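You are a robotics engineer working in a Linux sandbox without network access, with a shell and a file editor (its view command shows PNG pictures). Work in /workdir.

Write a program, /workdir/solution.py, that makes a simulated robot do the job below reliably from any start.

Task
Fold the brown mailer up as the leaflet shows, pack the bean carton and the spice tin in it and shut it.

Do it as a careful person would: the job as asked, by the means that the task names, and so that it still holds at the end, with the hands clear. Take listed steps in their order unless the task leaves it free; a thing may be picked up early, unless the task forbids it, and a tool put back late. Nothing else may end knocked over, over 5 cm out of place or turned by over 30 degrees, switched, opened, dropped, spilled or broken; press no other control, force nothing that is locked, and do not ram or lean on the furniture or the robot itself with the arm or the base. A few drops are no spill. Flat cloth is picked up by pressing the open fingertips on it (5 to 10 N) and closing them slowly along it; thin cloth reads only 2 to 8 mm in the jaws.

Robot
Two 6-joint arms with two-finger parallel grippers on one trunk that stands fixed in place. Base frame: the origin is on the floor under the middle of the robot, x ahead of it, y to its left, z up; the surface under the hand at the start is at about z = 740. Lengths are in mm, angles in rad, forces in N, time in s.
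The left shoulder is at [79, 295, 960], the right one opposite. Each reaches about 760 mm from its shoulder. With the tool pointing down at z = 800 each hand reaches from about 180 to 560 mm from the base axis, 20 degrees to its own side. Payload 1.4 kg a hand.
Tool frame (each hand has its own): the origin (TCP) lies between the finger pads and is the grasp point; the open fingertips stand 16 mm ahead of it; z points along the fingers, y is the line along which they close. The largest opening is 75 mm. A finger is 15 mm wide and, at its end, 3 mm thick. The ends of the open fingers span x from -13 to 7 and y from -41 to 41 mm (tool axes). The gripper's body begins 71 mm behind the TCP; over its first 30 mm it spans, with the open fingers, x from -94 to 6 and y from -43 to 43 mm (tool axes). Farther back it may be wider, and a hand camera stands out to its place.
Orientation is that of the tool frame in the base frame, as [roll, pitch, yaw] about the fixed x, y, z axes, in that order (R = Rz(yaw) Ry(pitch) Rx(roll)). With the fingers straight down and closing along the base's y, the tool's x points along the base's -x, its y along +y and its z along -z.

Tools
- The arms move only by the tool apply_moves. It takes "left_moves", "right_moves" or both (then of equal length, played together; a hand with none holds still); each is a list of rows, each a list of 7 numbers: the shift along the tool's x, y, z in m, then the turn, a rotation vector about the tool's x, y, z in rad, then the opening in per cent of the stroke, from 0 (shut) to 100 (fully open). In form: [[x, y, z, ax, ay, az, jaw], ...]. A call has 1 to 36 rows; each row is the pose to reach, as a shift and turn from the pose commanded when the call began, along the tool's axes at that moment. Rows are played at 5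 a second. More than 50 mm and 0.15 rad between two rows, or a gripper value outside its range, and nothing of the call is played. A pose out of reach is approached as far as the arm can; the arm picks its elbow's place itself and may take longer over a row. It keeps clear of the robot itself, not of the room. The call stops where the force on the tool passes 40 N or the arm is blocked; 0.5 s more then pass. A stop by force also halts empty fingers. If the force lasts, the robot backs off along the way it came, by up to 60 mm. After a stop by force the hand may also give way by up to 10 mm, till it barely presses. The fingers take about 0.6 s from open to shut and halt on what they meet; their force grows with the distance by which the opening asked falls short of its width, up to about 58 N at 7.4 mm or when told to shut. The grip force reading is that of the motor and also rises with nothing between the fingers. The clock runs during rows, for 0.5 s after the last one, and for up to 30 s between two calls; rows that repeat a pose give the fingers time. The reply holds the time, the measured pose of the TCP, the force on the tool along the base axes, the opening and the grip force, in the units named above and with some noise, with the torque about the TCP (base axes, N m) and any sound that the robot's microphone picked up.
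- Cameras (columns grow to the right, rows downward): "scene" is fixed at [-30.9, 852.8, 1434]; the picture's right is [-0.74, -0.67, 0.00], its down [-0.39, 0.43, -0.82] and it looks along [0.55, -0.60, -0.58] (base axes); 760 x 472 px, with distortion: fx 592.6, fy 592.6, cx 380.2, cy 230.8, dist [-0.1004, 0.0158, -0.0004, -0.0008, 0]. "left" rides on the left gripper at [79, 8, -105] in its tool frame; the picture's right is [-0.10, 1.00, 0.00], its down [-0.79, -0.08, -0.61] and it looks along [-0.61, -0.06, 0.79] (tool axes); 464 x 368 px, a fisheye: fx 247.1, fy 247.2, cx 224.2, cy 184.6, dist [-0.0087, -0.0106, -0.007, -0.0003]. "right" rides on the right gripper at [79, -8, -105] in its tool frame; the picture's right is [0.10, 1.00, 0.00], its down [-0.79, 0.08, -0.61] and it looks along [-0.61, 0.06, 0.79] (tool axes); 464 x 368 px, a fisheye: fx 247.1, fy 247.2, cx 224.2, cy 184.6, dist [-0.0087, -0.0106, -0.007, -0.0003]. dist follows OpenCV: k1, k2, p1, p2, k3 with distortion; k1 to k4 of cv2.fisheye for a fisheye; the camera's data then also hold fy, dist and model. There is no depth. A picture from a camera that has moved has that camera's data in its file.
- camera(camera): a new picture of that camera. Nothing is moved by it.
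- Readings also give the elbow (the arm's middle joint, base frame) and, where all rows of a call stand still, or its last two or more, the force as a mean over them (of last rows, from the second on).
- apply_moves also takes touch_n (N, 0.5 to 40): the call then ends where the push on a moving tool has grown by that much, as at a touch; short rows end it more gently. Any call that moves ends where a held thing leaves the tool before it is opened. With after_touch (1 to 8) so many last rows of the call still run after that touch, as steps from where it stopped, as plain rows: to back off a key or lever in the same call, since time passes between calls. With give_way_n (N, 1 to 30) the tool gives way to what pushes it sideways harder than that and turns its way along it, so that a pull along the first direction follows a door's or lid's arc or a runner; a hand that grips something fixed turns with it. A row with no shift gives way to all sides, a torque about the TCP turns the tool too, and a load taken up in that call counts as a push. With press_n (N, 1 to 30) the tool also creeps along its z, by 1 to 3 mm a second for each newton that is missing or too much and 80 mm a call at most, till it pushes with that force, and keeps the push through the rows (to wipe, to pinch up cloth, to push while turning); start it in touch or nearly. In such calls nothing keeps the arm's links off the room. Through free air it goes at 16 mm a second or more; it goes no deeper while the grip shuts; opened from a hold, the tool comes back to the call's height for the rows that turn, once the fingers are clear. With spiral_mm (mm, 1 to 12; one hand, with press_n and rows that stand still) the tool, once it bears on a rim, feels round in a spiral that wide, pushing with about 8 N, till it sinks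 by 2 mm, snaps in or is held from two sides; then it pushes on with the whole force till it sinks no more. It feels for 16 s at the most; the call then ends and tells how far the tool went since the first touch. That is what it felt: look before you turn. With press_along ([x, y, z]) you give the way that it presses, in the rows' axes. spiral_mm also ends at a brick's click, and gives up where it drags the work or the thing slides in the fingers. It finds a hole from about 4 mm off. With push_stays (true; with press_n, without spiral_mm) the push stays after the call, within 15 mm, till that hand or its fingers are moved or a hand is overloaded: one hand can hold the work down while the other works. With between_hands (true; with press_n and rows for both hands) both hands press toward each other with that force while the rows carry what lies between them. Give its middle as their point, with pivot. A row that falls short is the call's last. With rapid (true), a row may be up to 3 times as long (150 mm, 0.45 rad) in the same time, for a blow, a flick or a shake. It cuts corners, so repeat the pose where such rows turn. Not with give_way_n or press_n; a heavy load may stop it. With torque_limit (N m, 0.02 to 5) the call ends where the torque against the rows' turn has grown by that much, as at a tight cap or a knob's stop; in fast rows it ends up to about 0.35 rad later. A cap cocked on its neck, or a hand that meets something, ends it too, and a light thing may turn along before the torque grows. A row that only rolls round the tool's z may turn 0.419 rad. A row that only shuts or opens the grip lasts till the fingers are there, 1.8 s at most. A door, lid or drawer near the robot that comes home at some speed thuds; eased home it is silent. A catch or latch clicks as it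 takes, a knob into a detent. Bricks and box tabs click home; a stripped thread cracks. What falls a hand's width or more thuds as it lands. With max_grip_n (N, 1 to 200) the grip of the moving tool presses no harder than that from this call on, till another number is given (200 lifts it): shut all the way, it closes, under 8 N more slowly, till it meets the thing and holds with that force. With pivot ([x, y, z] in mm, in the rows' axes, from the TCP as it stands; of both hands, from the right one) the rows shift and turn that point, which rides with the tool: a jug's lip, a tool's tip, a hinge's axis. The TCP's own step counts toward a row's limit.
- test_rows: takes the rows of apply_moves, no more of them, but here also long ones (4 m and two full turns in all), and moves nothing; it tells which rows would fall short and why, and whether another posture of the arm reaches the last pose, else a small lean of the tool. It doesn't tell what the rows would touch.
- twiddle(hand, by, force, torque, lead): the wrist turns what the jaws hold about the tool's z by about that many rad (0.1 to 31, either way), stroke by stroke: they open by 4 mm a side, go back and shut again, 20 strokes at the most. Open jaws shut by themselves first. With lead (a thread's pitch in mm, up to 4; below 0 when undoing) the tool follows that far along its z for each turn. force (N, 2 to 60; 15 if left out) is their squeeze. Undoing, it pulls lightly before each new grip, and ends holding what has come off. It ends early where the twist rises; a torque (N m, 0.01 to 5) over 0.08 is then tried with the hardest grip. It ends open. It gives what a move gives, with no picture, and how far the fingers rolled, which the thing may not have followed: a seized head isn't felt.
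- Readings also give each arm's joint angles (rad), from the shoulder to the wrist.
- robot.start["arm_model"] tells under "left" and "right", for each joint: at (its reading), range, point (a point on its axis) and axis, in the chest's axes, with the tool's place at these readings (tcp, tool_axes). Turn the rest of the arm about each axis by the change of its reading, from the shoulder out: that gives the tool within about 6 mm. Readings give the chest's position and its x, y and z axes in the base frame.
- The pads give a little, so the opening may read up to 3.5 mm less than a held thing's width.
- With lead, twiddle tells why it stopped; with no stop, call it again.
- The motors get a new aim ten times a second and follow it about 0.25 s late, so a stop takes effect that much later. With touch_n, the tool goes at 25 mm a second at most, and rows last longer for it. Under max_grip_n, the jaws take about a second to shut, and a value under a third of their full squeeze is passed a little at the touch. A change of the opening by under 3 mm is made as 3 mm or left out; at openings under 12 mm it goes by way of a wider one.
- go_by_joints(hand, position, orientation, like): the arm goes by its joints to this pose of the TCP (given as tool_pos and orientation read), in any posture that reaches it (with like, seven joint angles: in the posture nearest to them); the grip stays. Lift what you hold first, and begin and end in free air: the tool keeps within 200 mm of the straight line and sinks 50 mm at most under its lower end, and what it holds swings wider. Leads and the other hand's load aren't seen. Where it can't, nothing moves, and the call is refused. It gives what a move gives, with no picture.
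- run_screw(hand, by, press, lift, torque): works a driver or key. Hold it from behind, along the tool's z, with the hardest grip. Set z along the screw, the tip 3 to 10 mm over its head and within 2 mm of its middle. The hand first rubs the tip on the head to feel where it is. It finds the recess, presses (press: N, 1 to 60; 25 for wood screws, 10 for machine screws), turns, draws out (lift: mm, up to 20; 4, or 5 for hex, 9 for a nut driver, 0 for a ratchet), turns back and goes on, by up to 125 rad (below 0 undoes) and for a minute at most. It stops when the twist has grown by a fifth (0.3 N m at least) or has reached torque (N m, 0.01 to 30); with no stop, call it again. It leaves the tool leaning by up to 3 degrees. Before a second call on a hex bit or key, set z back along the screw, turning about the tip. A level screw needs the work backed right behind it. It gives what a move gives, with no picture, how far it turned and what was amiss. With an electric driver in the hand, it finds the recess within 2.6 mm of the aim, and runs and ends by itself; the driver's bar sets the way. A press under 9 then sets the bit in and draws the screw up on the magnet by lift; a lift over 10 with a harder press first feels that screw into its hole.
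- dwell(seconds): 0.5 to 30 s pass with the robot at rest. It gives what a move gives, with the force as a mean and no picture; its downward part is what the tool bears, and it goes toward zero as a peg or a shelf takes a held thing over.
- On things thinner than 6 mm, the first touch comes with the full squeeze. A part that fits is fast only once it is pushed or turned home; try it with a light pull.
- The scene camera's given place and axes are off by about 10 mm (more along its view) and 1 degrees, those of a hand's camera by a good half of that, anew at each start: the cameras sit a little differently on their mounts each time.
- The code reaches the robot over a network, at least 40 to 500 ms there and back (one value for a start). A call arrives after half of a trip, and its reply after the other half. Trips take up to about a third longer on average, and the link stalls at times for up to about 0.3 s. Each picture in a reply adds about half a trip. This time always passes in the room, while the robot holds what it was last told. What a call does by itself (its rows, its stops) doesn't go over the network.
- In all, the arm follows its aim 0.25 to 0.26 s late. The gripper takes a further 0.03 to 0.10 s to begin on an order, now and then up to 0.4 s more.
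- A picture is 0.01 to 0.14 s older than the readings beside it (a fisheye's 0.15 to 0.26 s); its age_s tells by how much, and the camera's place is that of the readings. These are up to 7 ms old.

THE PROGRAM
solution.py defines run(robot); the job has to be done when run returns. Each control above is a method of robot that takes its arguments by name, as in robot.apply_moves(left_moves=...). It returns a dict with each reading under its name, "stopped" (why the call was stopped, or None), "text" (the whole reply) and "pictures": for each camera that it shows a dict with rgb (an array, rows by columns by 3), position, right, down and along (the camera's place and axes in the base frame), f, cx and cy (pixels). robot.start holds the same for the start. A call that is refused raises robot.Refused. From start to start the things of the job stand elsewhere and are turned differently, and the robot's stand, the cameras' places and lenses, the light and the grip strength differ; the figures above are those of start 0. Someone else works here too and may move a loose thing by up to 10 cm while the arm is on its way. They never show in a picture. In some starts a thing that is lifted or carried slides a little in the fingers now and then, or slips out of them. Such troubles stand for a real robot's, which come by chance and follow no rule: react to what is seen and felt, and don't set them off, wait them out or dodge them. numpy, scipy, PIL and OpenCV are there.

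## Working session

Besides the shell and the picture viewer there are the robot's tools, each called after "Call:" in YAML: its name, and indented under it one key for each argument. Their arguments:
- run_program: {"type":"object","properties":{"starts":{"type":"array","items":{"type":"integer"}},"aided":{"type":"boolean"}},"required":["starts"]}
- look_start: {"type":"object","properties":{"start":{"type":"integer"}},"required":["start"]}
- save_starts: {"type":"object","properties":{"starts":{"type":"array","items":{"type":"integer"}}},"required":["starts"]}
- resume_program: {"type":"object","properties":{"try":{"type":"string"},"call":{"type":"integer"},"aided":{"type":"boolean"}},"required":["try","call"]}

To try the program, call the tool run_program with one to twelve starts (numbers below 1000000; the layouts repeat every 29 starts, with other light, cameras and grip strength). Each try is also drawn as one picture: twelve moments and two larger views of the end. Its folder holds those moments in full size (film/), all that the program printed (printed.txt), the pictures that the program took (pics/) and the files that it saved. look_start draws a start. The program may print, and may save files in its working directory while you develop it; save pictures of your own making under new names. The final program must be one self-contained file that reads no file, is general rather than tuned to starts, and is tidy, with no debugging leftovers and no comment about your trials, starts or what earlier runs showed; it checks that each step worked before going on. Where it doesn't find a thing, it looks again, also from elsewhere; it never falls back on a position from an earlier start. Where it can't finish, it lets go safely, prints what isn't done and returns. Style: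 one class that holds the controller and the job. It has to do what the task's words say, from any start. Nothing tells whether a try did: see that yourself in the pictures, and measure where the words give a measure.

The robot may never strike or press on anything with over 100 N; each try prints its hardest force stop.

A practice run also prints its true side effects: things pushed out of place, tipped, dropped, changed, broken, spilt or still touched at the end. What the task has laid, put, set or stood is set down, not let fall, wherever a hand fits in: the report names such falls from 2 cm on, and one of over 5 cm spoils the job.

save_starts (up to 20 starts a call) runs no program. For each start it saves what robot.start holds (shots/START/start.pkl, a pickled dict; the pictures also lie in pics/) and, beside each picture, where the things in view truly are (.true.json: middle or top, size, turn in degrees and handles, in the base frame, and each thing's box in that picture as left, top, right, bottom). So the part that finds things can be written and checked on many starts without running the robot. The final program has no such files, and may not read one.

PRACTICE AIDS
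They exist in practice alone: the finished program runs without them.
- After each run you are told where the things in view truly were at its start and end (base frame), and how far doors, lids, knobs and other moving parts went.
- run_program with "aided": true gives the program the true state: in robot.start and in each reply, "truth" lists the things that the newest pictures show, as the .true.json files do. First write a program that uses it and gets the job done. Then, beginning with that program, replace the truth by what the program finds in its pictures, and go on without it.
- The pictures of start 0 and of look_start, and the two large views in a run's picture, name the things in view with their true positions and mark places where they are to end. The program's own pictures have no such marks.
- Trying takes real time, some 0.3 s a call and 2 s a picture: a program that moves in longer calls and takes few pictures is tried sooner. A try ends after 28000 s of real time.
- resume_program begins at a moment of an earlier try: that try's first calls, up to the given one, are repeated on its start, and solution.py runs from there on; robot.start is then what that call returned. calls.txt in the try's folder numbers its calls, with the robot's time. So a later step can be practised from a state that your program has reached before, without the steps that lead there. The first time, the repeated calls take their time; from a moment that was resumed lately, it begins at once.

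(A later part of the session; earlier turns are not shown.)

```bash
cd /workdir; cat src/10_model.py; cat dev/harness.py
```

```text
def orthonormal(matrix):
    left, _, right = np.linalg.svd(matrix)
    return left @ right


def camera_pose(picture):
    axes = np.c_[picture['right'], picture['down'], picture['along']]
    return pose(orthonormal(axes), picture['position'])


def mirrored(outline):
    return [(-x, y) for x, y in outline[::-1]]


def make_panels():
    """Each panel's parent, a point and the axis of its hinge, and its outline in the blank."""
    middle = {
        'floor': (None, 0, [(103.3, -61.6), (103.3, 61.6)]),
        'front': ('floor', -61.6, [(10, -129), (100, -129), (100, -61.6)]),
        'back': ('floor', 61.7, [(100, 61.7), (100, 129.6)]),
        'lid': ('back', 129.6, [(92, 129.6), (92, 249.3)]),
        'tuck': ('lid', 249.3, [(86, 249.3), (86, 292), (81, 304), (69, 310.5)])}
    sides = {
        'front ear': ('front', 100, [(100, -128), (131, -125), (155.5, -112), (155.5, -67),
                                     (100, -66)]),
        'back ear': ('back', 100, [(100, 66), (155.5, 67), (155.5, 112), (131, 125), (100, 128)]),
        'wing': ('lid', 92, [(92, 133), (110, 140.2), (122.3, 149.5), (133.3, 161.5), (143, 174.8),
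                             (149, 185), (149, 222), (92, 243)]),
        'outer': ('floor', 103.3, [(103.3, -62), (171.3, -62), (171.3, 62), (103.3, 62)]),
        'ridge': ('outer', 171.3, [(171.3, -58.5), (178, -58.5), (178, 58.5), (171.3, 58.5)]),
        'inner': ('ridge', 178, [(178, -58.5), (242, -55.7), (242, -45), (245, -42), (245, -23),
                                 (242, -20), (242, 20), (245, 23), (245, 42), (242, 45),
                                 (242, 55.7), (178, 58.5)])}
    panels = {name: (parent, vec(0, y, 0), vec(np.sign(y), 0, 0), np.array(half + mirrored(half)))
              for name, (parent, y, half) in middle.items()}
    for name, (parent, x, outline) in sides.items():
        for side in (1, -1):
            panels[name, side] = ((parent, side) if parent in sides else parent,
                                  vec(side * x, 0, 0), vec(0, -side, 0),
                                  np.array(outline if side > 0 else mirrored(outline)))
    return panels


PANELS = make_panels()
HINGES = list(PANELS)[1:]
WALLS = {-1: 'front', 1: 'back'}
SPOTS = [vec(x, y, 3) for x, y in ((0, -75), (0, 0), (0, 70), (0, 135), (0, 190), (0, 245),
                                   (-120, 0), (120, 0), (-180, 0), (180, 0))]   # to slide the blank by
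BENCH = flat_pose(435, 0, -90)
BERTH = flat_pose(423, 0, -90)
STATION = 410           # at this x, a side of the blank can rise past the robot's mounting plate
BOWS = [vec(x, side * y) for x, y in ((0, 0), (0, 50), (-25, 100), (-40, 150)) for side in (-1, 1)]
UNDER_LID = ((57, 335, 60), (57, 330, 7), (57, 275, 7), (70, 262, 60), (74, 240, 105), (74, 214, 133),
             (74, 191, 98), (72, 155, 45), (67, 139, 23), (63, 124, 9))    # lean, y and z
WALL_ROOM = [(-47, -190), (60, -190), (140, 330), (140, 400), (20, 460), (-47, 460)]
SIDE_ROOM = [(226, -125), (385, -58), (385, 45), (305, 95)]    # what the hands sweep, low down


def panel_frames(folds):
    """Each panel's middle plane in the mailer's frame."""
    frames = {'floor': pose(origin=1.5 * UP)}
    for name in HINGES:
        parent, point, axis, _ = PANELS[name]
        frames[name] = frames[parent] @ hinged(point, axis, folds[name])
    return frames


def side_wall(side):
    return [(name, side) for name in ('outer', 'ridge', 'inner')]


def ears(side):
    return [(f'{wall} ear', side) for wall in WALLS.values()]


def between(start, goal):
    """Poses on the table that lead from the start to the goal in small steps."""
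    turn = wrap(yaw_of(goal) - yaw_of(start))
    count = 1 + int(max(norm(goal[:3, 3] - start[:3, 3]), 3.5 * abs(turn)) / 14)
    return [pose(rz(turn * share) @ start[:3, :3], (start + share * (goal - start))[:3, 3])
            for share in np.linspace(0, 1, count + 1)]


def across(lean, tilt=10):
    """Fingers that close along the mailer's y, leaning to its front by lean and to its left."""
    return rx(-lean) @ aim(180, tilt)


def along(lean, tilt):
    """Fingers that close along the mailer's x, leaning to its left by lean and to its back."""
    return ry(lean) @ aim(90, tilt)


def in_plane(slant):
    """Fingers that straddle the lid or the tuck from above, slanting in from its right side."""
    return rz(-slant) @ rx(90)


OVER = 138              # from this angle on, the finger that bends a wall also holds the floor down
SUNK = 33               # from this angle of the lid on, its wings dip into the box
TUCKED = 120            # bent less, the tuck misses the box; bent much more, it no longer holds the lid
PIN = along(0, 40)      # the bulk of a hand that pins the floor thus faces the lid

Item = namedtuple('Item', 'name colour size corner hand tilt berth lean squeeze')
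TIN = Item('spice tin', 'red', (76, 50, 18), 5, 'right', 35, (58, 6, 90), -9, 16)
CARTON = Item('bean carton', 'cream', (110, 55, 23), .5, 'left', 22, (-27, 17, 0), 17, 11)
ITEMS = (TIN, CARTON)
SIGNS = ((TIN, 'red', 1500), (CARTON, 'cream', 2000), (CARTON, 'blue', 200))    # least square mm
PRINT = ((0, 0, 110, 55, .4), (-44, 0, 21.5, 55, -.6), (9.5, -3.7, 73, 7.5, 0), (9.5, -17.7, 63, 4.5, .2),
         (-2, 13, 10, 10, -.6), (10.5, 17.3, 10, 10, -.6), (23, 13, 10, 10, -.6))  # middle, size, shade

Step = namedtuple('Step', 'name done act hinges')
TRIES = 5

Flap = namedtuple('Flap', 'name spot inset slants push lean')
WING = Flap(('wing', 1), (134, 181), 0, (55, 72), 4, 9)
TUCK = Flap('tuck', (30, 294), 10, (45, 45), 6.5, 6)
CLAMP = WING._replace(spot=(114, 194), slants=(72, 72))
import sys,os,glob,pickle,inspect,copy
sys.path.insert(0,'/workdir/dev')
SRC=''.join(open(f).read()+('' if f.endswith(('30_motion.py',)) or int(os.path.basename(f)[:2])>=30 else '\n\n') for f in sorted(glob.glob('/workdir/src/[0-9]*.py')))
open('sol.py','w').write(SRC)
exec(compile(SRC,'sol.py','exec')); del run
np.set_printoptions(precision=1,suppress=True,linewidth=160)
import lib,cal,box as BX
np.set_printoptions(precision=0,suppress=True,linewidth=160)
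NAMES={'front wall':'front','back wall':'back','lid':'lid','tuck flap':'tuck'}
for s_,S_ in (('right',1),('left',-1)):
    for a_,c_ in (('front ear',)*2,('back ear',)*2,('lid wing','wing'),('outer wall','outer'),('wall top','ridge'),('inner wall','inner')): NAMES[s_+' '+a_]=(c_,S_)
SHORT={k:(k if isinstance(k,str) else {'front ear':'fear','back ear':'bear','ridge':'top'}.get(k[0],k[0])+'RL'[k[1]<0]) for k in HINGES}
def tfolds(truth): return {NAMES[n]:t['now'] for n,t in truth.items() if n in NAMES}
def tbox(truth): t=truth['brown mailer']; return flat_pose(*t['centre'][:2],t['yaw'])
class Dev(Packer):
    aided=True; verbose=False; clear=False
    def __init__(s,robot):
        Packer.__init__(s,robot); s.n=0; s.truth={}; s.boot(); s.note(robot.start)
    def boot(s): s.states={}; s.shots=[]; s.trace=open('trace.txt','w'); s.warned=set()
    def note(s,r):
        for t in r.get('truth',[]) or []: s.truth[t['name'].replace('brown mailer ','')]=t
    def snap(s):
        d={k:v for k,v in s.__dict__.items() if k not in('robot','states','shots','trace','warned','table','room','area','top','rec')}; d['reply']={k:v for k,v in s.reply.items() if k!='pictures'}
        s.states[s.n]=pickle.dumps(d)
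    def save(s): s.snap(); s.states['maps']=(s.table,s.room); pickle.dump(s.states,open('states.pkl','wb')); pickle.dump(s.shots,open('shots.pkl','wb')); s.trace.flush()
    def out(s,*a,show=False):
        print(*a,file=s.trace)
        if show or s.verbose: print(*a)
    def call(s,control,**kw):
        s.n+=1; r=Packer.call(s,control,**kw); s.note(r)
        extra=[l[:130] for l in r['text'].split('\n') if l and not l.startswith(('t:','left_','right_','chest','left joints','right joints','stops so far','hardest press','left picture','right picture','picture'))]
        if extra and control!='camera': s.out('  [%d]'%s.n,extra)
        return r
    def where(s):
        for f in inspect.stack(0)[2:]:
            if f.function not in('play','work','help','jump','land','bear_down','let_up'): return '%s:%d'%(f.function,f.lineno)
    def status(s,tag='',hands=None,show=False):
        o='[%d] %s'%(s.n,tag)
        for h in ([s.worker] if hands is None else hands): o+=' %s(%.0f %.0f %.1f) F(%.0f %.0f %.0f)'%(h[0],*s.tip(h),*(s.box[:3,:3].T@s.read_force(h)*s.mirror))+(' g%.1f/%.0f'%(s.read_gap(h),s.reply[h+'_grip_force']) if s.read_gap(h)>1 else '')
        if 'brown mailer' in s.truth:
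            m=s.truth['brown mailer']; b=' | %d %d %d %d%s '%(*m['centre'],m['yaw'],' tilt %s'%m['tilt'] if m['tilt'] else ''); o+=b if show or b!=getattr(s,'lastb',0) else ' | '; s.lastb=b
            f=tfolds(s.truth); old=getattr(s,'shown',{}); o+=' '.join('%s=%.0f'%(SHORT[k],a) for k,a in f.items() if abs(a-old.get(k,0))>(1.5 if not show else -1) and (not show or abs(a)>1))
            s.shown={k:a if abs(a-old.get(k,0))>1.5 else old.get(k,0) for k,a in f.items()}
        s.out(o,show=show)
    def check(s):
        if not(s.clear and 'brown mailer' in s.truth): return
        ang={SHORT[k]:a for k,a in tfolds(s.truth).items()}; M=tbox(s.truth)
        for h in HANDS:
            for m in BX.check(h,inv(M)@s.tool_pose(h),s.read_gap(h)/.75,ang,M,lim=5,q0=s.read_joints(h)).split(' | '):
                if m and not m.startswith(('tip','fing')) and (h,m) not in s.warned: s.warned.add((h,m)); s.out('     !',h,m)
        g=BX.gap(s.tool_pose('left'),s.tool_pose('right'))
        if -500<g<8: s.out('     ! GAP',g)
    def command(s,arm,way):
        r=Packer.command(s,arm,way); s.rec.append((HANDS[arm is s.arms['right']],arm.q.copy(),way.gap,arm.shift)); return r
    def pathcheck(s,f0,qs,M):
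        import coll
        f1=tfolds(s.truth) if s.aided else s.folds; worst={}
        ang={SHORT[k]:a for k,a in f0.items()}; moving={SHORT[k] for k in f0 if abs(f0[k]-f1.get(k,0))>6}
        for n,(p,*_) in BX.PAN.items():
            if p in moving: moving.add(n)
        for i,(h,q,gap,sh) in enumerate(s.rec):
            qs[h]=q; G=inv(M)@pose(origin=sh)@forward(s.arms[h],q)
            g=coll.gapq(qs['left'],qs['right'])
            if g<12 and g<worst.get('GAP',(99,))[0]: worst['GAP']=(g,apply(G,TIP))
            for m in BX.check(h,G,gap/.75,ang,M,lim=4,q0=q).split(' | '):
                if not m or m.startswith(('tip','fing','UNR')) or m.split()[0].split('-')[-1] in moving: continue
                k,v=m.rsplit(' ',1); k=h[0]+' '+k
                if float(v)<worst.get(k,(999,))[0]: worst[k]=(float(v),apply(G,TIP))
        worst={k:v for k,v in worst.items() if (k,round(v[0])) not in getattr(s,'said',())}; s.said=getattr(s,'said',set())|{(k,round(v[0])) for k,v in worst.items()}
        if worst: s.out('     !',' '.join('%s %.0f@%s'%(k,v,str(p.round()).replace('. ',' ').replace('  ',' ')) for k,(v,p) in worst.items()))
    def play(s,ways,**kw):
        s.snap(); s.rec=[]; f0=dict(tfolds(s.truth) if s.aided else s.folds); qs={h:s.arms[h].q for h in HANDS}
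        M=tbox(s.truth) if s.aided else s.box
        try: Packer.play(s,ways,**kw)
        finally:
            if inspect.stack(0)[1].function!='land':
                s.status(s.where(),list(ways))
                if s.clear: s.pathcheck(f0,qs,M)
            s.rec=[]
    def jump(s,*a): s.snap(); s.rec=[]; Packer.jump(s,*a)
    def land(s,h,w): Packer.land(s,h,w); s.out('   land',h,'%.1f'%s.arms[h].shift[2],s.read_force(h))
    def picture(s,c):
        s.snap(); s.n+=1; r=s.robot.camera(camera=c); s.note(r); p=r['pictures'][c]
        s.shots.append(dict(n=s.n,cam=c,pic=p,truth=copy.deepcopy(s.truth),state=s.states[s.n-1])); return p
    pic=picture
    def tpark(s,name,h,to):
        t=s.truth[name]; c=vec(*t['centre'][:2],743); rad=np.degrees(np.arctan2(c[1]-(300 if h=='left' else -300),c[0]-60))
        R=aim((t['yaw']-rad+90)%180-90+rad,15); W=lambda p,z,g=None: Way(R,vec(p[0],p[1],z),np.zeros(3),g)
        s.jump(h,W(c,800)); s.play({h:[W(c,790,75),W(c,745)]},hold=2); s.play({h:[W(c,745,0)]},hold=3,max_grip_n=12)
        s.play({h:[W(c,790),W(to,790),W(to,750)]},hold=1); s.play({h:[W(to,744)]},step=4,hold=1); s.play({h:[W(to,744,75)]},hold=2,max_grip_n=200); s.play({h:[W(to,830)]})
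    def away(s,h): s.jump(h,Way(aim(20 if h=='right' else -20,0),vec(320,300 if h=='left' else -300,880),np.zeros(3),None))
    def peek(s):
        s.box=s.toff@tbox(s.truth); s.folds.update(tfolds(s.truth))
    def calibrate(s,views):
        r=Packer.calibrate(s,views)
        if s.aided: s.toff=s.box@inv(tbox(s.truth))
        return r
    chop=()
    def cornering(s,lid,tuck,ease=0):
        if sys._getframe(1).f_code.co_name=='lead_tuck' and s.aided: s.out('   lead_tuck: ask %.0f %.0f ease %.1f; seen %.0f %.0f'%(lid,tuck,ease,s.folds['lid'],s.folds['tuck']))
        return Packer.cornering(s,lid,tuck,ease)
    def view_mailer(s):
        V=Packer.view_mailer(s); s.shots[-1]['track']=(len(V),s.hinges); return V
    def inspect(s,hinges):
        s.hinges=hinges; Packer.inspect(s,hinges)
        if 'brown mailer' in s.truth:
            b=s.toff@tbox(s.truth); t=tfolds(s.truth)
            s.status('track',[]); s.out('   seen off (%.0f %.0f %.1f)'%(*(s.box-b)[:2,3],wrap(yaw_of(s.box)-yaw_of(b))),*['%s %.0f/%.0f'%(SHORT[k],s.folds[k],t[k]) for k in t if k in hinges or abs(s.folds[k]-t[k])>6],*[i.name[-3:] for i in s.packed])
    def work(s,*ways,**kw):
        if sys._getframe(1).f_code.co_name in s.chop and len(ways)>3:
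            for i in range(0,len(ways),2): Packer.work(s,*ways[i:i+2],**kw); s.pic('scene')
        else: Packer.work(s,*ways,**kw)
    def attempt(s,act,*a):
        def wrapped(*a):
            try: act(*a)
            except Snag as e:
                import traceback; s.out('SNAG',str(e)[:90],*['%s:%d'%(x.name,x.lineno) for x in traceback.extract_tb(e.__traceback__)[1:] if x.name not in('play','work','help','send','jump')]); raise
        return Packer.attempt(s,wrapped,*a)
    def do(s,until=99,most=99,tries=3):
        """run steps till the first one not done has this index"""
        s.marks=[]
        for _ in range(most):
            todo=[(i,x) for i,x in enumerate(s.steps()) if not x.done]
            if not todo or todo[0][0]>=until: break
            i,st=todo[0]
            if s.tries[st.name]>=TRIES: raise Snag('again and again: '+st.name)
            s.snap(); s.out('== %d %s [%d]'%(i,st.name,s.n)); s.stage=i; s.marks.append('%d:%d'%(i,s.n))
            if not s.advance(st): raise Snag('no inspection')
def resume(robot,run,n):
    st=pickle.load(open(glob.glob('/workdir/runs/%s*/states.pkl'%run)[0],'rb')); s=Dev.__new__(Dev); s.__dict__.update(__import__('compat').loads(st[n],sys.modules[__name__])); s.robot=robot; s.boot(); s.table,s.room=st['maps']; s.area=s.room>-130; s.top=grown(s.table,35); s.rec=[]; s.tabs=Counter(s.__dict__.get('tabs',{})); s.__dict__.setdefault('packed',set()); s.__dict__.setdefault('tries',Counter()); return s
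def guard(s,f):
    try: f(s)
    except Snag as e: s.out('SNAG',e,show=True); import traceback; print([(x.name,x.lineno) for x in traceback.extract_tb(e.__traceback__)][3:])
    except Exception as e:
        import traceback; print('CRASH',repr(e)[:200],[(x.name,x.lineno) for x in traceback.extract_tb(e.__traceback__)][2:])
    finally: s.status('end',[],show=True); print(*getattr(s,'marks',[])); s.save()

class Dry(Dev):
    """No robot: moves are only checked."""
    aided=False; clear=True; robot=SimpleNamespace(Refused=KeyboardInterrupt)
    def attempt(s,act,*a): act(*a); return True
    def call(s,c,**k): s.n+=1; return dict(stopped=None,text='')
    def snap(s): pass
    def status(s,tag='',*a,**k): s.tag=tag
    def out(s,*a,**k): print(s.tag,*a)
    def tool_pose(s,h): a=s.arms[h]; return pose(origin=a.shift)@forward(a,a.q)
    def read_force(s,h): return np.zeros(3)
    def settle(s,h): pass
    def land(s,h,w): s.play({h:[w]})
    def bear_down(s,h,w,p): s.play({h:[w]}); return p
def dry(run,n,box=None,**folds):
    st=pickle.load(open(glob.glob('/workdir/runs/%s*/states.pkl'%run)[0],'rb')); s=Dry.__new__(Dry); s.__dict__.update(__import__('compat').loads(st[n],sys.modules[__name__])); s.tag=''; s.table,s.room=st['maps']; s.rec=[]
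    s.folds.update(tfolds(s.truth)); s.box=tbox(s.truth) if box is None else flat_pose(*box)
    for k in HINGES:
        if SHORT[k] in folds: s.folds[k]=folds[SHORT[k]]
    return s
def clearance(s,h,way,skip=('base',),parts_skip=('tip',),**ang):
    """min distance hand-panels, (value,what); None if out of reach"""
    import coll
    q=inverse(s.arms[h],way)
    if q is None: return (-99,'unreach'),None
    a={SHORT[k]:v for k,v in s.folds.items()}; a.update(ang); G=inv(s.box)@forward(s.arms[h],q); C=coll.centres(h,q)
    parts={k:(apply(G,P),r) for k,(P,r) in BX.handpts((way.gap or 0)/.75).items() if k not in parts_skip}; parts['wrist']=(apply(inv(s.box),C[6:13]),coll.SP[6:13,4]-3)
    o=[((BX.pdist(apply(inv(F),P),BX.PAN[n][3])-r).min(),k+'-'+n) for n,F in BX.panels(a).items() if n not in skip for k,(P,r) in parts.items()]
    o+=[((C[7:,0]-coll.SP[7:,4]).min()-165,'trunk'),(np.degrees(np.abs(s.arms[h].limits.T-q).min())-5,'limit')]
    o+=[((parts[k][0][:,2]-parts[k][1]).min(),k+'-table') for k in ('body','cam','wrist')]
    v=min(o); return (round(v[0]),v[1]),q
def resync(s):
    """take over a try whose commanded poses are not known"""
    s.reply=s.robot.start; s.note(s.robot.start); s.call('dwell',seconds=.5)
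    for h in HANDS:
        p=s.read_pose(h); p[2,3]+=15
        s.call('go_by_joints',hand=h,position=list(p[:3,3]),orientation=list(Rotation.from_matrix(p[:3,:3]).as_euler('xyz')),like=list(s.reply[h+'_joint angles']))
        s.arms[h].told=p
    for h in HANDS: s.settle(h)
```

```bash
cd /workdir; ls runs | tail -22; cat runs/161_start173/printed.txt; cat runs/161_start177/printed.txt; cat runs/161_start174/printed.txt; ls runs/161_start173 runs/161_start173/film
```

```text
158_start165
158_start166
158_start167
159_start158
160_start158
161_start158
161_start168
161_start169
161_start170
161_start171
161_start172
161_start173
161_start174
161_start175
161_start176
161_start177
161_start178
162_start24
162_start3
163_start2
163_start24
163_start3
Trouble: the bean carton has slipped from the fingers
Trouble: the bean carton has slipped from the fingers
Trouble: the spice tin has slipped from the fingers
Trouble: the spice tin is not to be seen
Trouble: the spice tin is not to be seen
Trouble: the spice tin is not to be seen
Trouble: the spice tin is not to be seen
Not done: pack the spice tin, pack the bean carton, stand the lid up, fold the flaps of the lid, shut the lid.
runs/161_start173:
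calls.txt
film
film.png
pics
printed.txt
solution.py

runs/161_start173/film:
00_0s.png
01_50s.png
02_118s.png
03_189s.png
04_294s.png
05_450s.png
06_686s.png
07_851s.png
08_1052s.png
09_1298s.png
10_1682s.png
11_2050s.png
```

```bash
cd /workdir/tmp && time python3 ../dev/sev.py 163_start3:227 163_start24:234 163_start2:225 162_start3:166 162_start24:169 2>&1 | tail -50
```

```text
163_start3:227 spice tin [ 420. -345.  778.] [740.0, 816.0]
   own3 0.43/0.19@22 0.13/0.00@930 | 0.64/0.32@9 0.14/0.00@611 | 0.79/0.71@1 0.15/0.00@595 1s 
   own6 0.41/0.12@17 0.13/0.00@930 | 0.58/0.35@15 0.14/0.00@611 | 0.78/0.51@1 0.15/0.00@595 2s 
   2nd3 0.42/0.14@20 0.15/0.00@437 | 0.61/0.35@15 0.14/0.00@968 | 0.76/0.46@1 0.15/0.00@974 1s 
163_start3:227 bean carton [358. 358. 767.] [740.0, 795.0]
   own3 0.33/0.08@17 0.21/0.09@95 | 0.46/0.34@1 0.31/0.53@241 | 0.28/0.20@13 0.16/0.09@243 1s False
   own6 0.35/0.20@13 0.18/0.36@260 | 0.48/0.47@2 0.42/0.34@241 | 0.29/0.09@212 0.24/0.11@241 2s False
   2nd3 0.37/0.14@12 0.16/0.01@231 | 0.45/0.54@3 0.39/0.25@240 | 0.30/0.11@51 0.28/0.08@218 1s False
163_start24:234 spice tin [ 421. -356.  778.] [740.0, 816.0]
   own3 0.34/0.07@16 0.13/0.00@586 | 0.65/0.40@8 0.14/0.00@580 | 0.79/0.68@5 0.14/0.00@553 1s 
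   own6 0.44/0.30@18 0.13/0.00@586 | 0.57/0.43@12 0.14/0.00@580 | 0.80/0.57@2 0.14/0.00@553 2s 
   2nd3 0.51/0.24@20 0.14/0.00@441 | 0.53/0.33@13 0.18/0.00@441 | 0.75/0.46@2 0.17/0.00@470 1s 
163_start24:234 bean carton [351. 357. 767.] [740.0, 795.0]
   own3 0.33/0.29@20 0.13/0.00@512 | 0.49/0.73@4 0.20/0.40@179 | 0.22/0.26@25 0.20/0.41@190 1s False
   own6 0.39/0.20@8 0.13/0.00@512 | 0.54/0.79@3 0.18/0.46@179 | 0.21/0.15@28 0.19/0.33@139 2s False
   2nd3 0.42/0.08@12 0.17/0.06@546 | 0.60/0.85@3 0.16/0.43@140 | 0.29/0.11@26 0.16/0.39@213 1s False
163_start2:225 spice tin [ 424. -348.  778.] [740.0, 816.0]
   own3 0.44/0.11@20 0.13/0.00@590 | 0.66/0.38@17 0.14/0.00@890 | 0.85/0.72@2 0.16/0.00@890 1s 
   own6 0.45/0.12@24 0.13/0.00@590 | 0.55/0.33@15 0.14/0.00@890 | 0.82/0.67@1 0.16/0.00@890 2s 
   2nd3 0.52/0.19@24 0.14/0.00@378 | 0.48/0.39@14 0.15/0.00@212 | 0.78/0.65@1 0.15/0.00@353 1s 
163_start2:225 bean carton [363. 309. 767.] [740.0, 795.0]
   own3 0.37/0.17@4 0.19/0.44@211 | 0.53/0.82@1 0.41/0.54@201 | 0.39/0.42@179 0.38/0.21@149 1s False
   own6 0.48/0.21@11 0.19/0.48@211 | 0.65/0.79@1 0.40/0.51@207 | 0.38/0.40@172 0.38/0.21@149 2s False
   2nd3 0.55/0.39@9 0.19/0.00@233 | 0.69/0.80@2 0.40/0.17@250 | 0.48/0.08@252 0.16/0.25@27 1s False
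162_start3:166 spice tin [ 607. -407.  778.] [740.0, 816.0]
   own3 0.39/0.11@24 0.13/0.00@976 | 0.83/0.56@17 0.14/0.00@733 | 0.88/0.71@3 0.15/0.00@719 1s 
   own6 0.37/0.20@21 0.13/0.00@976 | 0.67/0.46@16 0.14/0.00@733 | 0.86/0.59@2 0.15/0.00@719 2s 
   2nd3 0.36/0.27@20 0.15/0.00@249 | 0.69/0.61@15 0.14/0.00@994 | 0.81/0.62@2 0.14/0.00@587 2s 
162_start3:166 bean carton [606. 393. 795.] [740.0, 850.0]
   own3 0.55/0.37@100 0.21/0.53@302 | 0.71/0.49@52 0.31/0.57@290 | 0.70/0.75@1 0.47/0.29@93 2s False
   own6 0.34/0.22@29 0.31/0.25@92 | 0.52/0.49@27 0.41/0.34@291 | 0.68/0.75@4 0.33/0.27@51 3s False
   2nd3 0.47/0.23@165 0.31/0.29@28 | 0.59/0.31@110 0.57/0.59@23 | 0.68/0.73@5 0.32/0.11@331 2s False
162_start24:169 spice tin [ 564. -465.  778.] [740.0, 816.0]
   own3 0.46/0.10@17 0.13/0.00@746 | 0.87/0.51@11 0.14/0.00@740 | 0.89/0.74@15 0.14/0.00@726 2s 
   own6 0.44/0.16@18 0.13/0.00@746 | 0.77/0.46@13 0.14/0.00@740 | 0.86/0.65@5 0.14/0.00@726 2s 
   2nd3 0.43/0.28@19 0.13/0.00@273 | 0.65/0.61@12 0.18/0.00@276 | 0.82/0.67@3 0.18/0.00@252 2s 
162_start24:169 bean carton [449. 515. 795.] [740.0, 850.0]
   own3 0.38/0.25@103 0.13/0.20@679 | 0.54/0.37@34 0.21/0.42@238 | 0.50/0.72@3 0.20/0.43@236 2s False
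   own6 0.29/0.20@32 0.13/0.20@679 | 0.43/0.37@29 0.20/0.47@240 | 0.50/0.73@1 0.20/0.42@235 2s False
   2nd3 0.31/0.25@34 0.28/0.28@111 | 0.34/0.40@28 0.20/0.33@238 | 0.45/0.76@1 0.21/0.43@236 1s False
real	1m7.904s
user	1m10.613s
sys	0m0.468s
```

View /workdir/runs/161_start173/film.png

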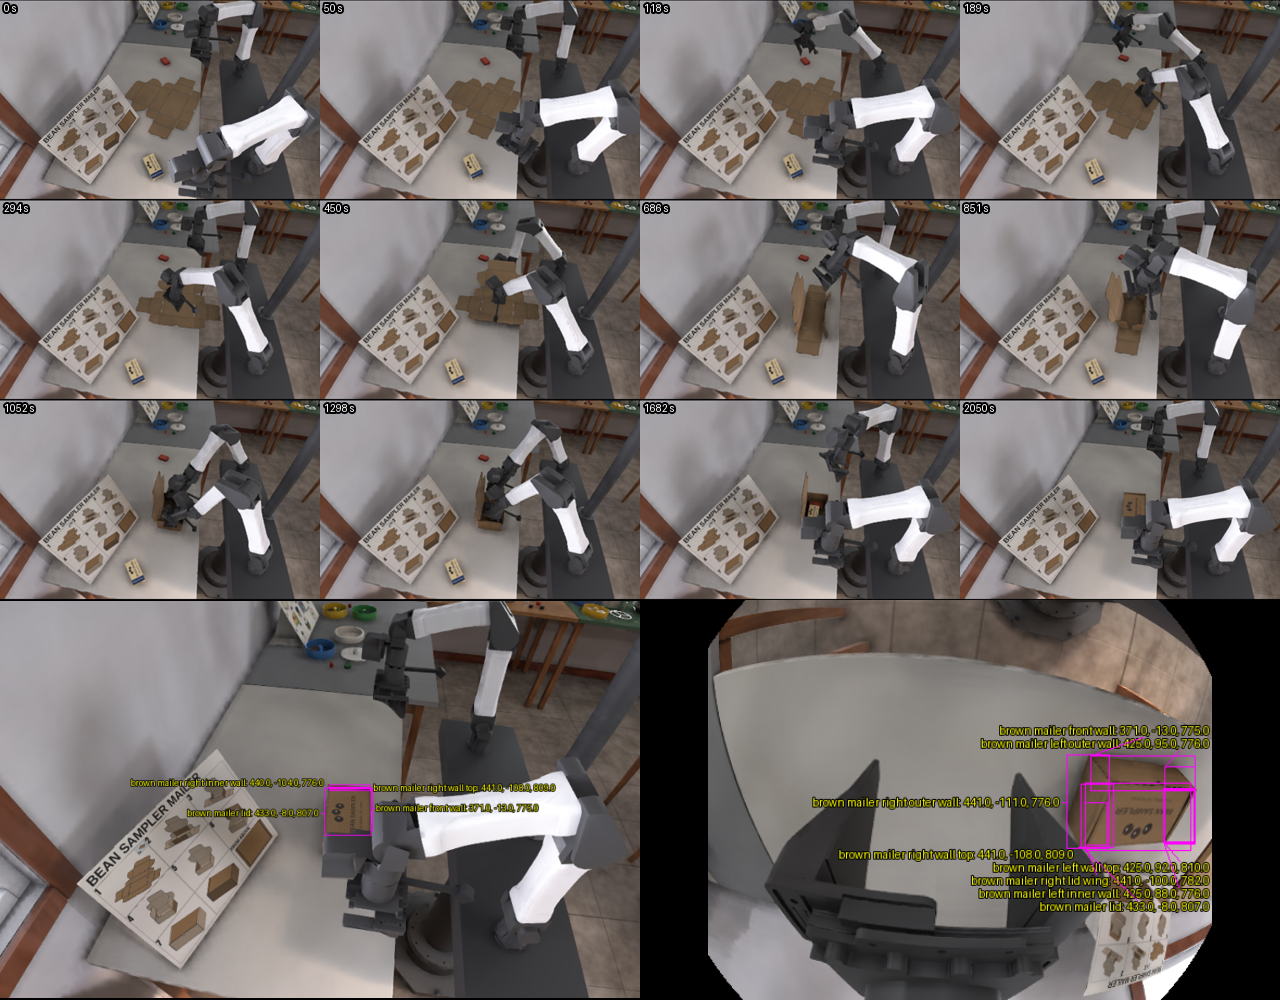

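```bash
cd /workdir; grep -l slipped runs/*/printed.txt; head -c 1500 runs/161_start174/calls.txt; echo; wc -l runs/161_start174/calls.txt; ls runs/161_start174/pics | tail -5; cat src/30_motion.py
```

```text
runs/128_start4/printed.txt
runs/132_start5/printed.txt
runs/133_start30/printed.txt
runs/138_start110/printed.txt
runs/139_start100/printed.txt
runs/139_start104/printed.txt
runs/149_start121/printed.txt
runs/150_start121/printed.txt
runs/152_start132/printed.txt
runs/152_start134/printed.txt
runs/152_start135/printed.txt
runs/152_start142/printed.txt
runs/161_start173/printed.txt
runs/161_start174/printed.txt
runs/161_start177/printed.txt
1 3.3 s apply_moves
2 6.2 s apply_moves
3 7.6 s dwell
4 7.9 s camera
5 9.8 s apply_moves
6 11.1 s dwell
7 11.4 s camera
8 14.4 s apply_moves
9 15.8 s dwell
10 16.1 s camera
11 18.6 s apply_moves
12 20.0 s dwell
13 20.4 s camera
14 24.0 s apply_moves
15 25.4 s dwell
16 25.7 s camera
17 30.6 s apply_moves
18 32.0 s dwell
19 32.4 s camera
20 36.3 s apply_moves
21 37.6 s dwell
22 38.0 s camera
23 42.7 s apply_moves
24 44.0 s dwell
25 44.3 s camera
26 52.4 s apply_moves
27 53.8 s dwell
28 54.1 s camera
29 57.7 s apply_moves
30 59.0 s apply_moves
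31 60.4 s dwell
32 60.7 s camera
33 62.5 s apply_moves
34 63.9 s dwell
35 64.2 s camera
36 67.3 s apply_moves
37 68.6 s dwell
38 69.0 s camera
39 71.5 s apply_moves
40 72.8 s dwell
41 73.2 s camera
42 76.8 s apply_moves
43 78.2 s dwell
44 78.5 s camera
45 83.3 s apply_moves
46 84.7 s dwell
47 85.0 s camera
48 88.9 s apply_moves
49 90.2 s dwell
50 90.5 s camera
51 95.0 s apply_moves
52 96.3 s dwell
53 96.8 s camera
54 104.8 s apply_moves
55 106.1 s dwell
56 106.5 s camera
57 110.1 s apply_moves
58 119.0 s apply_moves
59 120.5 s apply_moves
60 121.9 s dwell
61 122.3 s camera
62 124.0 s apply_moves
63 125.2 s apply_moves
64 127.1 s apply_moves
65 128.2 s apply_moves
66 129.7 s apply_moves
67 131.0 s apply_moves
68 132.3 s apply_moves
69 133.5 s apply_moves
70 134.8 s apply_moves
71 136.0 s apply_moves
72 137.1 s apply_moves
73 140.7 s apply_moves
74 142.2 s apply_moves
75 146.5 s apply_moves
76 148.5 s apply_moves
77 150.4 s apply_moves
78 15
1088 runs/161_start174/calls.txt
991_right.png
994_right.json
994_right.png
997_right.json
997_right.png
class Packer:
    """The controller and the job."""

    def __init__(self, robot):
        self.robot = robot
        self.reply = robot.start
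        self.arms = {hand: self.new_arm(hand) for hand in HANDS}
        self.box = BENCH
        self.folds = dict.fromkeys(HINGES, 0.0)
        self.places = {}
        self.table = self.top = self.area = self.edge = None
        self.room = np.full(PLAN.shape[:2], 99.0)
        self.tabs, self.packed = Counter(), set()
        self.pinned, self.tries = None, Counter()
        self.assign('right')

    # ---- Arms

    def new_arm(self, hand):
        model, chest = self.reply['arm_model'][hand], vec(*self.reply['chest position'])
        read, picture = self.read_pose(hand), self.reply['pictures'][hand]
        arm = SimpleNamespace(
            zero=np.array(model['at'])[JOINTS], limits=np.array(model['range'])[JOINTS],
            points=np.array(model['point'])[JOINTS] + chest,
            axes=np.array([unit(model['axis'][joint]) for joint in JOINTS]),
            tool=pose(orthonormal(np.transpose(model['tool_axes'])), model['tcp'] + chest),
            mount=inv(read) @ camera_pose(picture), grey=np.zeros(3),
            lens=vec(picture['f'], picture['cx'], picture['cy'], *picture['dist']),
            bias=np.zeros(6), offset=np.zeros(3), shift=np.zeros(3), drift=np.zeros(6), told=read)
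        arm.q = arm.pull = self.read_joints(hand)
        arm.way = Way(read[:3, :3], apply(read, TIP), np.zeros(3), STROKE)
        return arm

    def read_pose(self, hand):
        axes = Rotation.from_euler('xyz', self.reply[hand + '_orientation']).as_matrix()
        return pose(axes, self.reply[hand + '_tool_pos'])

    def read_joints(self, hand):
        return np.array(self.reply[hand + '_joint angles'])[JOINTS]

    def read_force(self, hand):
        return np.array(self.reply.get(hand + '_mean force', self.reply[hand + '_wrist_force']))

    def read_gap(self, hand):
        return self.reply[hand + '_finger_gap']

    def tool_pose(self, hand):
        """Where the tool truly is, as far as is known."""
        arm = self.arms[hand]
        return pose(origin=arm.shift) @ forward(arm, self.read_joints(hand) + arm.bias)

    def call(self, control, **arguments):
        self.reply = getattr(self.robot, control)(**arguments)
        self.tabs[self.mirror[0]] += self.reply['text'].count('click')
        return self.reply

    def picture(self, camera):
        return self.robot.camera(camera=camera)['pictures'][camera]

    def reaches(self, hand, way, margin=.2):
        """Whether the hand gets to the way well within its joints' ranges and off the trunk."""
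        arm = self.arms[hand]
        if ((WRIST[:, :3] - TIP) @ way.axes[0] + way.tip[0] - WRIST[:, 3]).min() < TRUNK:
            return False
        way = shifted(way, 12 * unit(way.tip - arm.points[1]))
        q = inverse(arm, way)
        return (q is not None and np.abs(arm.limits.T - q).min() > margin
                and norm(way_at(arm, q).axes - way.axes) < .01)

    def command(self, arm, way):
        """The pose to ask of the soft joints so that the tips get to the way with its force."""
        q = inverse(arm, way, arm.q)
        if q is None:
            raise Snag('a pose is out of reach')
        wrench = np.r_[way.force, np.cross(way.axes @ TIP, way.force)]
        pull = q + jacobian(*chain(arm, q)).T @ wrench / 1000 / STIFFNESS
        arm.drift = np.clip(arm.drift + (pull - arm.pull) / (.4 * FRICTION), -1, 1)
        arm.q, arm.pull, arm.way = q, pull, way
        return forward(arm, pull - arm.bias + SAG + FRICTION * arm.drift)

    def settle(self, hand):
        """Take the place where the hand has got to as its aim."""
        arm = self.arms[hand]
        arm.q = arm.pull = self.read_joints(hand) + arm.bias
        arm.way = shifted(way_at(arm, arm.q), -arm.shift)._replace(gap=arm.way.gap)

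    def legs(self, ways):
        """Per leg of the ways, each moving hand's aim; a pin answers the working hand's push."""
        last = {hand: self.arms[hand].way for hand in HANDS}
        for index in range(max(map(len, ways.values()))):
            leg = {}
            for hand, path in ways.items():
                way = path[min(index, len(path) - 1)]
                leg[hand] = way._replace(tip=way.tip - self.arms[hand].shift,
                                         gap=last[hand].gap if way.gap is None else way.gap)
            if self.pinned and self.helper not in ways:
                answer = leg[self.worker].force * [-.6, -.6, 0] - self.pinned * UP
                leg[self.helper] = last[self.helper]._replace(force=answer)
            last.update(leg)
            yield leg

    def play(self, ways, step=30, hold=0, **options):
        """Move the hands through their ways together, by at most step a row."""
        rows = []
        for leg in self.legs(ways):
            starts = {hand: self.arms[hand].way for hand in leg}
            count = max(max(norm(b.tip - a.tip) / step, norm(unspin(a.axes.T @ b.axes)) / .13,
                            norm(b.force - a.force) / 5, .5)
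                        for a, b in zip(starts.values(), leg.values()))
            for share in np.linspace(0, 1, int(np.ceil(count - .01)) + 1)[1:]:
                row = {}
                for hand in leg:
                    way = blend(starts[hand], leg[hand], share)
                    row[hand] = self.command(self.arms[hand], way), way.gap
                rows += self.bridge(rows[-1] if rows else None, row)
        rows += rows[-1:] * hold
        for _ in range(12):
            rows = self.bridge(None, rows[0]) + rows[1:]
            rows = rows[self.send(rows[:36], options):]
            if not rows:
                return
        raise Snag('a pose is out of reach')

    def bridge(self, before, row):
        """The row, after as many rows as the controller needs between it and the one before."""
        starts = {hand: before[hand][0] if before else self.arms[hand].told for hand in row}
        steps = {hand: untwist(inv(starts[hand]) @ row[hand][0]) for hand in row}
        count = 1 + int(max(max(norm(s[:3]) / 48, norm(s[3:]) / .145) for s in steps.values()))
        return [{hand: (starts[hand] @ twist(steps[hand] * index / count), row[hand][1])
                 for hand in row} for index in range(1, count + 1)]

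    def send(self, rows, options):
        """Play rows of poses and gaps; gives how many were played."""
        poses = {hand: [self.arms[hand].told] + [row[hand][0] for row in rows] for hand in rows[0]}
        reply = self.call('apply_moves', **options, **{
            hand + '_moves': [[*untwist(inv(poses[hand][0]) @ row[hand][0]) / np.repeat([1000, 1], 3),
                               np.clip(100 * row[hand][1] / STROKE, 0, 100)] for row in rows]
            for hand in poses})
        if reply['stopped']:
            for hand in HANDS:
                self.arms[hand].told = self.read_pose(hand)
            slipped = re.search(r'row (\d+).*held thing left', reply['text'])
            if not slipped:
                raise Snag(reply['stopped'])
            return max(1, int(slipped[1]))
        count, lacks = len(rows), dict.fromkeys(poses, 0)
        for hand, row, mm, rad in re.findall(SHORTFALL, reply['text']):
            count, lacks[hand] = int(row), float(mm) + 200 * float(rad)
        for hand in poses:
            before, step = poses[hand][count - 1], untwist(inv(poses[hand][count - 1]) @ poses[hand][count])
            share = 1 - lacks[hand] / (norm(step[:3]) + 200 * norm(step[3:]) + 1e-6)
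            self.arms[hand].told = before @ twist(max(0, share) * step)
        if count == len(rows) and max(lacks.values()) > 20:
            raise Snag('a pose is out of reach')
        return count

    def surfaces(self):
        """Points all over the mailer and the items, as they are known to stand."""
        points = [apply(self.box, placed(FACES, list(panel_frames(self.folds).values())))]
        return np.concatenate(points + [apply(place, block(item).points)
                                        for item, place in self.places.items() if place is not None])

    def clearance(self, hand, load):
        """A function that tells how near the arm comes to anything at given joint angles."""
        arm, other = self.arms[hand], self.arms[HANDS[hand == 'left']]
        others, sizes = balls(other, other.q, other.way.gap)
        things = KDTree(self.surfaces())

        def at(q):
            middles, radii = balls(arm, q, arm.way.gap)
            radii[-1] += load
            gaps = np.minimum(things.query(middles)[0], (cdist(middles, others) - sizes).min(1))
            x, _, z = middles[6:].T
            near = [z - TABLE, np.hypot(np.maximum(x - 157, 0), np.maximum(z - 1000, 0)),
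                    lookup(self.room, cells(middles[6:]), 99) + np.maximum(z - TABLE - 300, 30)]
            gaps[6:] = np.min([gaps[6:], *near], 0)
            return (gaps - radii).min()

        return at

    def find_path(self, hand, way, load):
        """Joint angles that lead to the way, the shortest of the paths that keep best clear."""
        arm, clearance = self.arms[hand], self.clearance(hand, load)
        nodes = [arm.q, inverse(arm, shifted(way, -arm.shift))]
        if nodes[1] is None:
            raise Snag('a pose is out of reach')
        tried = {}
        while True:
            lengths = cdist(nodes * LEVERS, nodes * LEVERS) + 1
            for edge, cost in tried.items():
                lengths[edge] = lengths[edge[::-1]] = lengths[edge] + cost
            before = shortest_path(lengths, indices=1, return_predecessors=True)[1]
            edges = [(0, before[0])]
            while edges[-1][1] != 1:
                edges.append((edges[-1][1], before[edges[-1][1]]))
            fresh = [edge for edge in edges if edge not in tried]
            for a, b in fresh:
                steps = np.linspace(nodes[a], nodes[b], 2 + int(lengths[a, b] / 20))
                cramps = [max(0, 22 - clearance(q)) ** 2 for q in steps]
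                tried[a, b] = tried[b, a] = np.mean(cramps) * lengths[a, b] / 8
            if len(nodes) == 2 and tried[0, 1] > 30:
                nodes += self.detours(arm, nodes)
            elif not fresh:
                return np.concatenate([
                    np.linspace(nodes[a], nodes[b], 2 + int(norm((nodes[a] - nodes[b]) * LEVERS) / 32))[1:]
                    for a, b in edges])

    def detours(self, arm, ends):
        """Joint angles with the hand drawn back, up or to its own side from both ends of a move."""
        nodes, side = [], vec(0, np.sign(arm.points[0, 1]), 0)
        for q in (*ends, np.mean(ends, 0)):
            way = way_at(arm, q)
            nodes += [inverse(arm, shifted(way, up * UP - back * way.axes[:, 2] + out * side), q)
                      for back, up, out in DETOURS]
            nodes += [np.clip(q - rise * vec(0, .3, .3, -.3, 0, 0), *(arm.limits + (.15, -.15)).T)
                      for rise in (1, 2)]
        return [q for q in nodes if q is not None]

    def jump(self, hand, way, load=0):
        """Go to a way through free air, with a load that reaches this far round the fingertips."""
        arm = self.arms[hand]
        gap = arm.way.gap if way.gap is None else min(way.gap, arm.way.gap)
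        path = [way_at(arm, q)._replace(gap=gap) for q in self.find_path(hand, way, load)]
        self.play({hand: path + [way]}, step=45)

    def withdraw(self):
        """Ease off, let go and draw the hands back along their fingers, the working one first."""
        for hand in (self.worker, self.helper):
            self.settle(hand)
            arm, gap = self.arms[hand], self.read_gap(hand)
            way = shifted(arm.way, arm.shift)._replace(gap=min(STROKE, gap + 26) if gap > 1.5 else 0)
            with suppress(Snag):
                self.play({hand: [way]}, hold=2, max_grip_n=200)
                for distance in (50, 80, 110)[:1 if way.tip[2] > TABLE + 90 else 3]:
                    self.play({hand: [shifted(way, distance * (.3 * UP - way.axes[:, 2]))]}, step=20)
            self.pinned = None
        for hand in HANDS:
            self.settle(hand)

    # ---- Moves in the mailer's frame

    def assign(self, worker, side=1):
        """Name the working hand; with side -1 all ways are mirrored to the mailer's left."""
        self.worker, self.helper = worker, HANDS[worker == 'left']
        self.mirror = vec(side, 1, 1)

    def way(self, axes, tip, force=(0, 0, 0), gap=None):
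        frame = self.box[:3, :3] * self.mirror
        return Way(frame @ axes * self.mirror[[1, 0, 2]], apply(self.box, tip * self.mirror),
                   frame @ force, gap)

    def work(self, *ways, **options):
        self.play({self.worker: ways}, **options)

    def help(self, *ways, **options):
        self.play({self.helper: ways}, **options)

    def let_go(self, gap):
        """Open the working hand where it is."""
        arm = self.arms[self.worker]
        self.work(shifted(arm.way, arm.shift)._replace(gap=gap), hold=2, max_grip_n=200)

    def tip(self, hand):
        return apply(inv(self.box) @ self.tool_pose(hand), TIP) * self.mirror

    def land(self, hand, way):
        """Lower the fingertips onto the surface on which the way lies, and learn their height."""
        self.play({hand: [way._replace(tip=way.tip + 7 * UP)]})
        for depth in range(-3, 16, 2):
            self.play({hand: [way._replace(tip=way.tip - depth * UP)]}, step=3, hold=1)
            height = apply(self.tool_pose(hand), TIP)[2] - way.tip[2]
            push = self.read_force(hand)[2]
            if push > 9 or (push > 4.5 and height + depth > 2.5):
                self.arms[hand].shift = self.arms[hand].shift - (height + .07 * push) * UP
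                return
        self.arms[hand].shift = np.zeros(3)
        raise Snag('the fingers have met no surface')

    def bear_down(self, hand, way, push):
        """Press the fingertips on a surface; gives the force to ask for that push."""
        arm = self.arms[hand]
        self.land(hand, way)
        self.settle(hand)
        anchor = arm.way._replace(tip=arm.way.tip + arm.shift)
        self.play({hand: [anchor._replace(force=-.6 * push * UP)]}, hold=1)
        asked = push * np.clip(.6 * push / max(self.read_force(hand)[2], 1), .5, 1.5)
        self.play({hand: [anchor._replace(force=-asked * UP)]}, hold=1)
        return asked

    def pin(self, axes, x, y, push=20):
        """Hold the mailer's floor down with the helping hand while the other one works."""
        self.jump(self.helper, self.way(axes, (x, y, 50), gap=0))
        self.pinned = self.bear_down(self.helper, self.way(axes, (x, y, 3)), push)

    def let_up(self, hand, height=25):
        arm = self.arms[hand]
        eased = arm.way._replace(tip=arm.way.tip + arm.shift, force=np.zeros(3))
        self.play({hand: [eased, eased._replace(tip=eased.tip + height * UP)]})

    def unpin(self, height=25):
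        self.pinned = None
        self.let_up(self.helper, height)
```

```bash
cd /workdir; awk '$4=="camera"{printf "%s:%s ",$1,$2}' runs/161_start174/calls.txt | tail -c 1500; echo; ls runs/161_start174/pics | grep png | sort -n | tail -75 | tr '\n' ' '; cat runs/161_start174/pics/997_right.json | head -30
```

```text
.9 295:579.8 300:591.9 304:597.4 316:632.6 320:638.4 325:649.5 329:655.2 351:712.4 355:718.5 360:730.1 364:735.9 386:794.2 390:800.1 395:812.0 399:817.5 439:898.4 443:904.3 448:916.3 452:921.8 501:1016.0 505:1022.1 510:1032.7 514:1038.5 540:1091.5 544:1097.5 549:1108.4 553:1114.3 597:1198.6 601:1204.4 606:1216.1 610:1221.8 622:1250.2 626:1256.0 631:1267.3 635:1273.0 640:1282.6 664:1325.9 668:1331.7 673:1343.1 677:1348.7 680:1355.8 683:1359.6 686:1365.3 692:1377.0 695:1382.6 698:1386.2 701:1392.1 706:1402.3 721:1428.7 724:1432.3 727:1438.3 731:1446.1 734:1449.7 737:1455.6 741:1465.8 744:1473.8 747:1479.6 751:1488.4 754:1492.6 757:1498.2 767:1518.1 771:1523.9 776:1534.8 780:1540.4 783:1547.7 786:1551.4 789:1557.4 795:1569.9 798:1575.6 801:1579.1 804:1584.8 809:1596.1 823:1621.3 826:1624.8 829:1630.6 833:1638.8 836:1642.4 839:1648.2 843:1659.8 846:1667.9 849:1674.0 853:1682.7 856:1686.8 859:1692.3 869:1711.1 873:1716.9 878:1728.0 882:1733.6 885:1740.6 888:1744.4 891:1750.2 897:1764.0 900:1770.0 903:1773.5 906:1779.3 911:1789.9 925:1815.6 928:1819.2 931:1824.9 935:1832.7 938:1836.2 941:1842.0 945:1852.6 948:1860.8 951:1866.7 955:1875.5 958:1879.6 961:1885.3 971:1904.7 975:1910.5 980:1921.4 984:1927.1 987:1934.4 990:1938.2 993:1944.0 999:1958.4 1002:1966.3 1005:1969.9 1008:1975.7 1013:1986.8 1027:2012.5 1030:2016.1 1033:2021.9 1037:2030.3 1040:2033.8 1043:2039.6 1047:2051.1 1050:2059.1 1053:2065.3 1057:2074.3 1060:2078.5 1063:2084.2 1073:2103.3 1077:2109.2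 1082:2120.2 1086:2125.8 
834_left.png 839_right.png 843_right.png 846_right.png 849_right.png 852_right.png 858_right.png 861_right.png 864_right.png 867_right.png 872_right.png 887_right.png 890_right.png 893_right.png 897_left.png 900_left.png 903_left.png 907_right.png 910_right.png 913_right.png 917_left.png 921_left.png 924_left.png 934_left.png 938_left.png 943_right.png 947_right.png 950_right.png 953_right.png 956_right.png 962_right.png 965_right.png 968_right.png 972_right.png 977_right.png 991_right.png 994_right.png 997_right.png 1001_left.png 1004_left.png 1007_left.png 1011_right.png 1014_right.png 1017_right.png 1022_left.png 1025_left.png 1028_left.png 1038_left.png 1042_left.png 1047_right.png 1051_right.png 1054_right.png 1057_right.png 1060_right.png 1066_right.png 1069_right.png 1072_right.png 1076_right.png 1081_right.png 1095_right.png 1098_right.png 1101_right.png 1105_left.png 1108_left.png 1111_left.png 1115_right.png 1118_right.png 1121_right.png 1125_left.png 1129_left.png 1132_left.png 1142_left.png 1146_left.png 1151_right.png 1155_right.png {"position": [262.7, -190.6, 1016.5], "right": [0.8348, 0.5498, -0.0258], "down": [0.4513, -0.657, 0.604], "along": [0.3153, -0.5159, -0.7965], "f": 247.1, "cx": 224.2, "cy": 184.6, "fy": 247.2, "dist": [-0.0087, -0.0106, -0.007, -0.0003], "model": "fisheye", "age_s": 0.232}
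```

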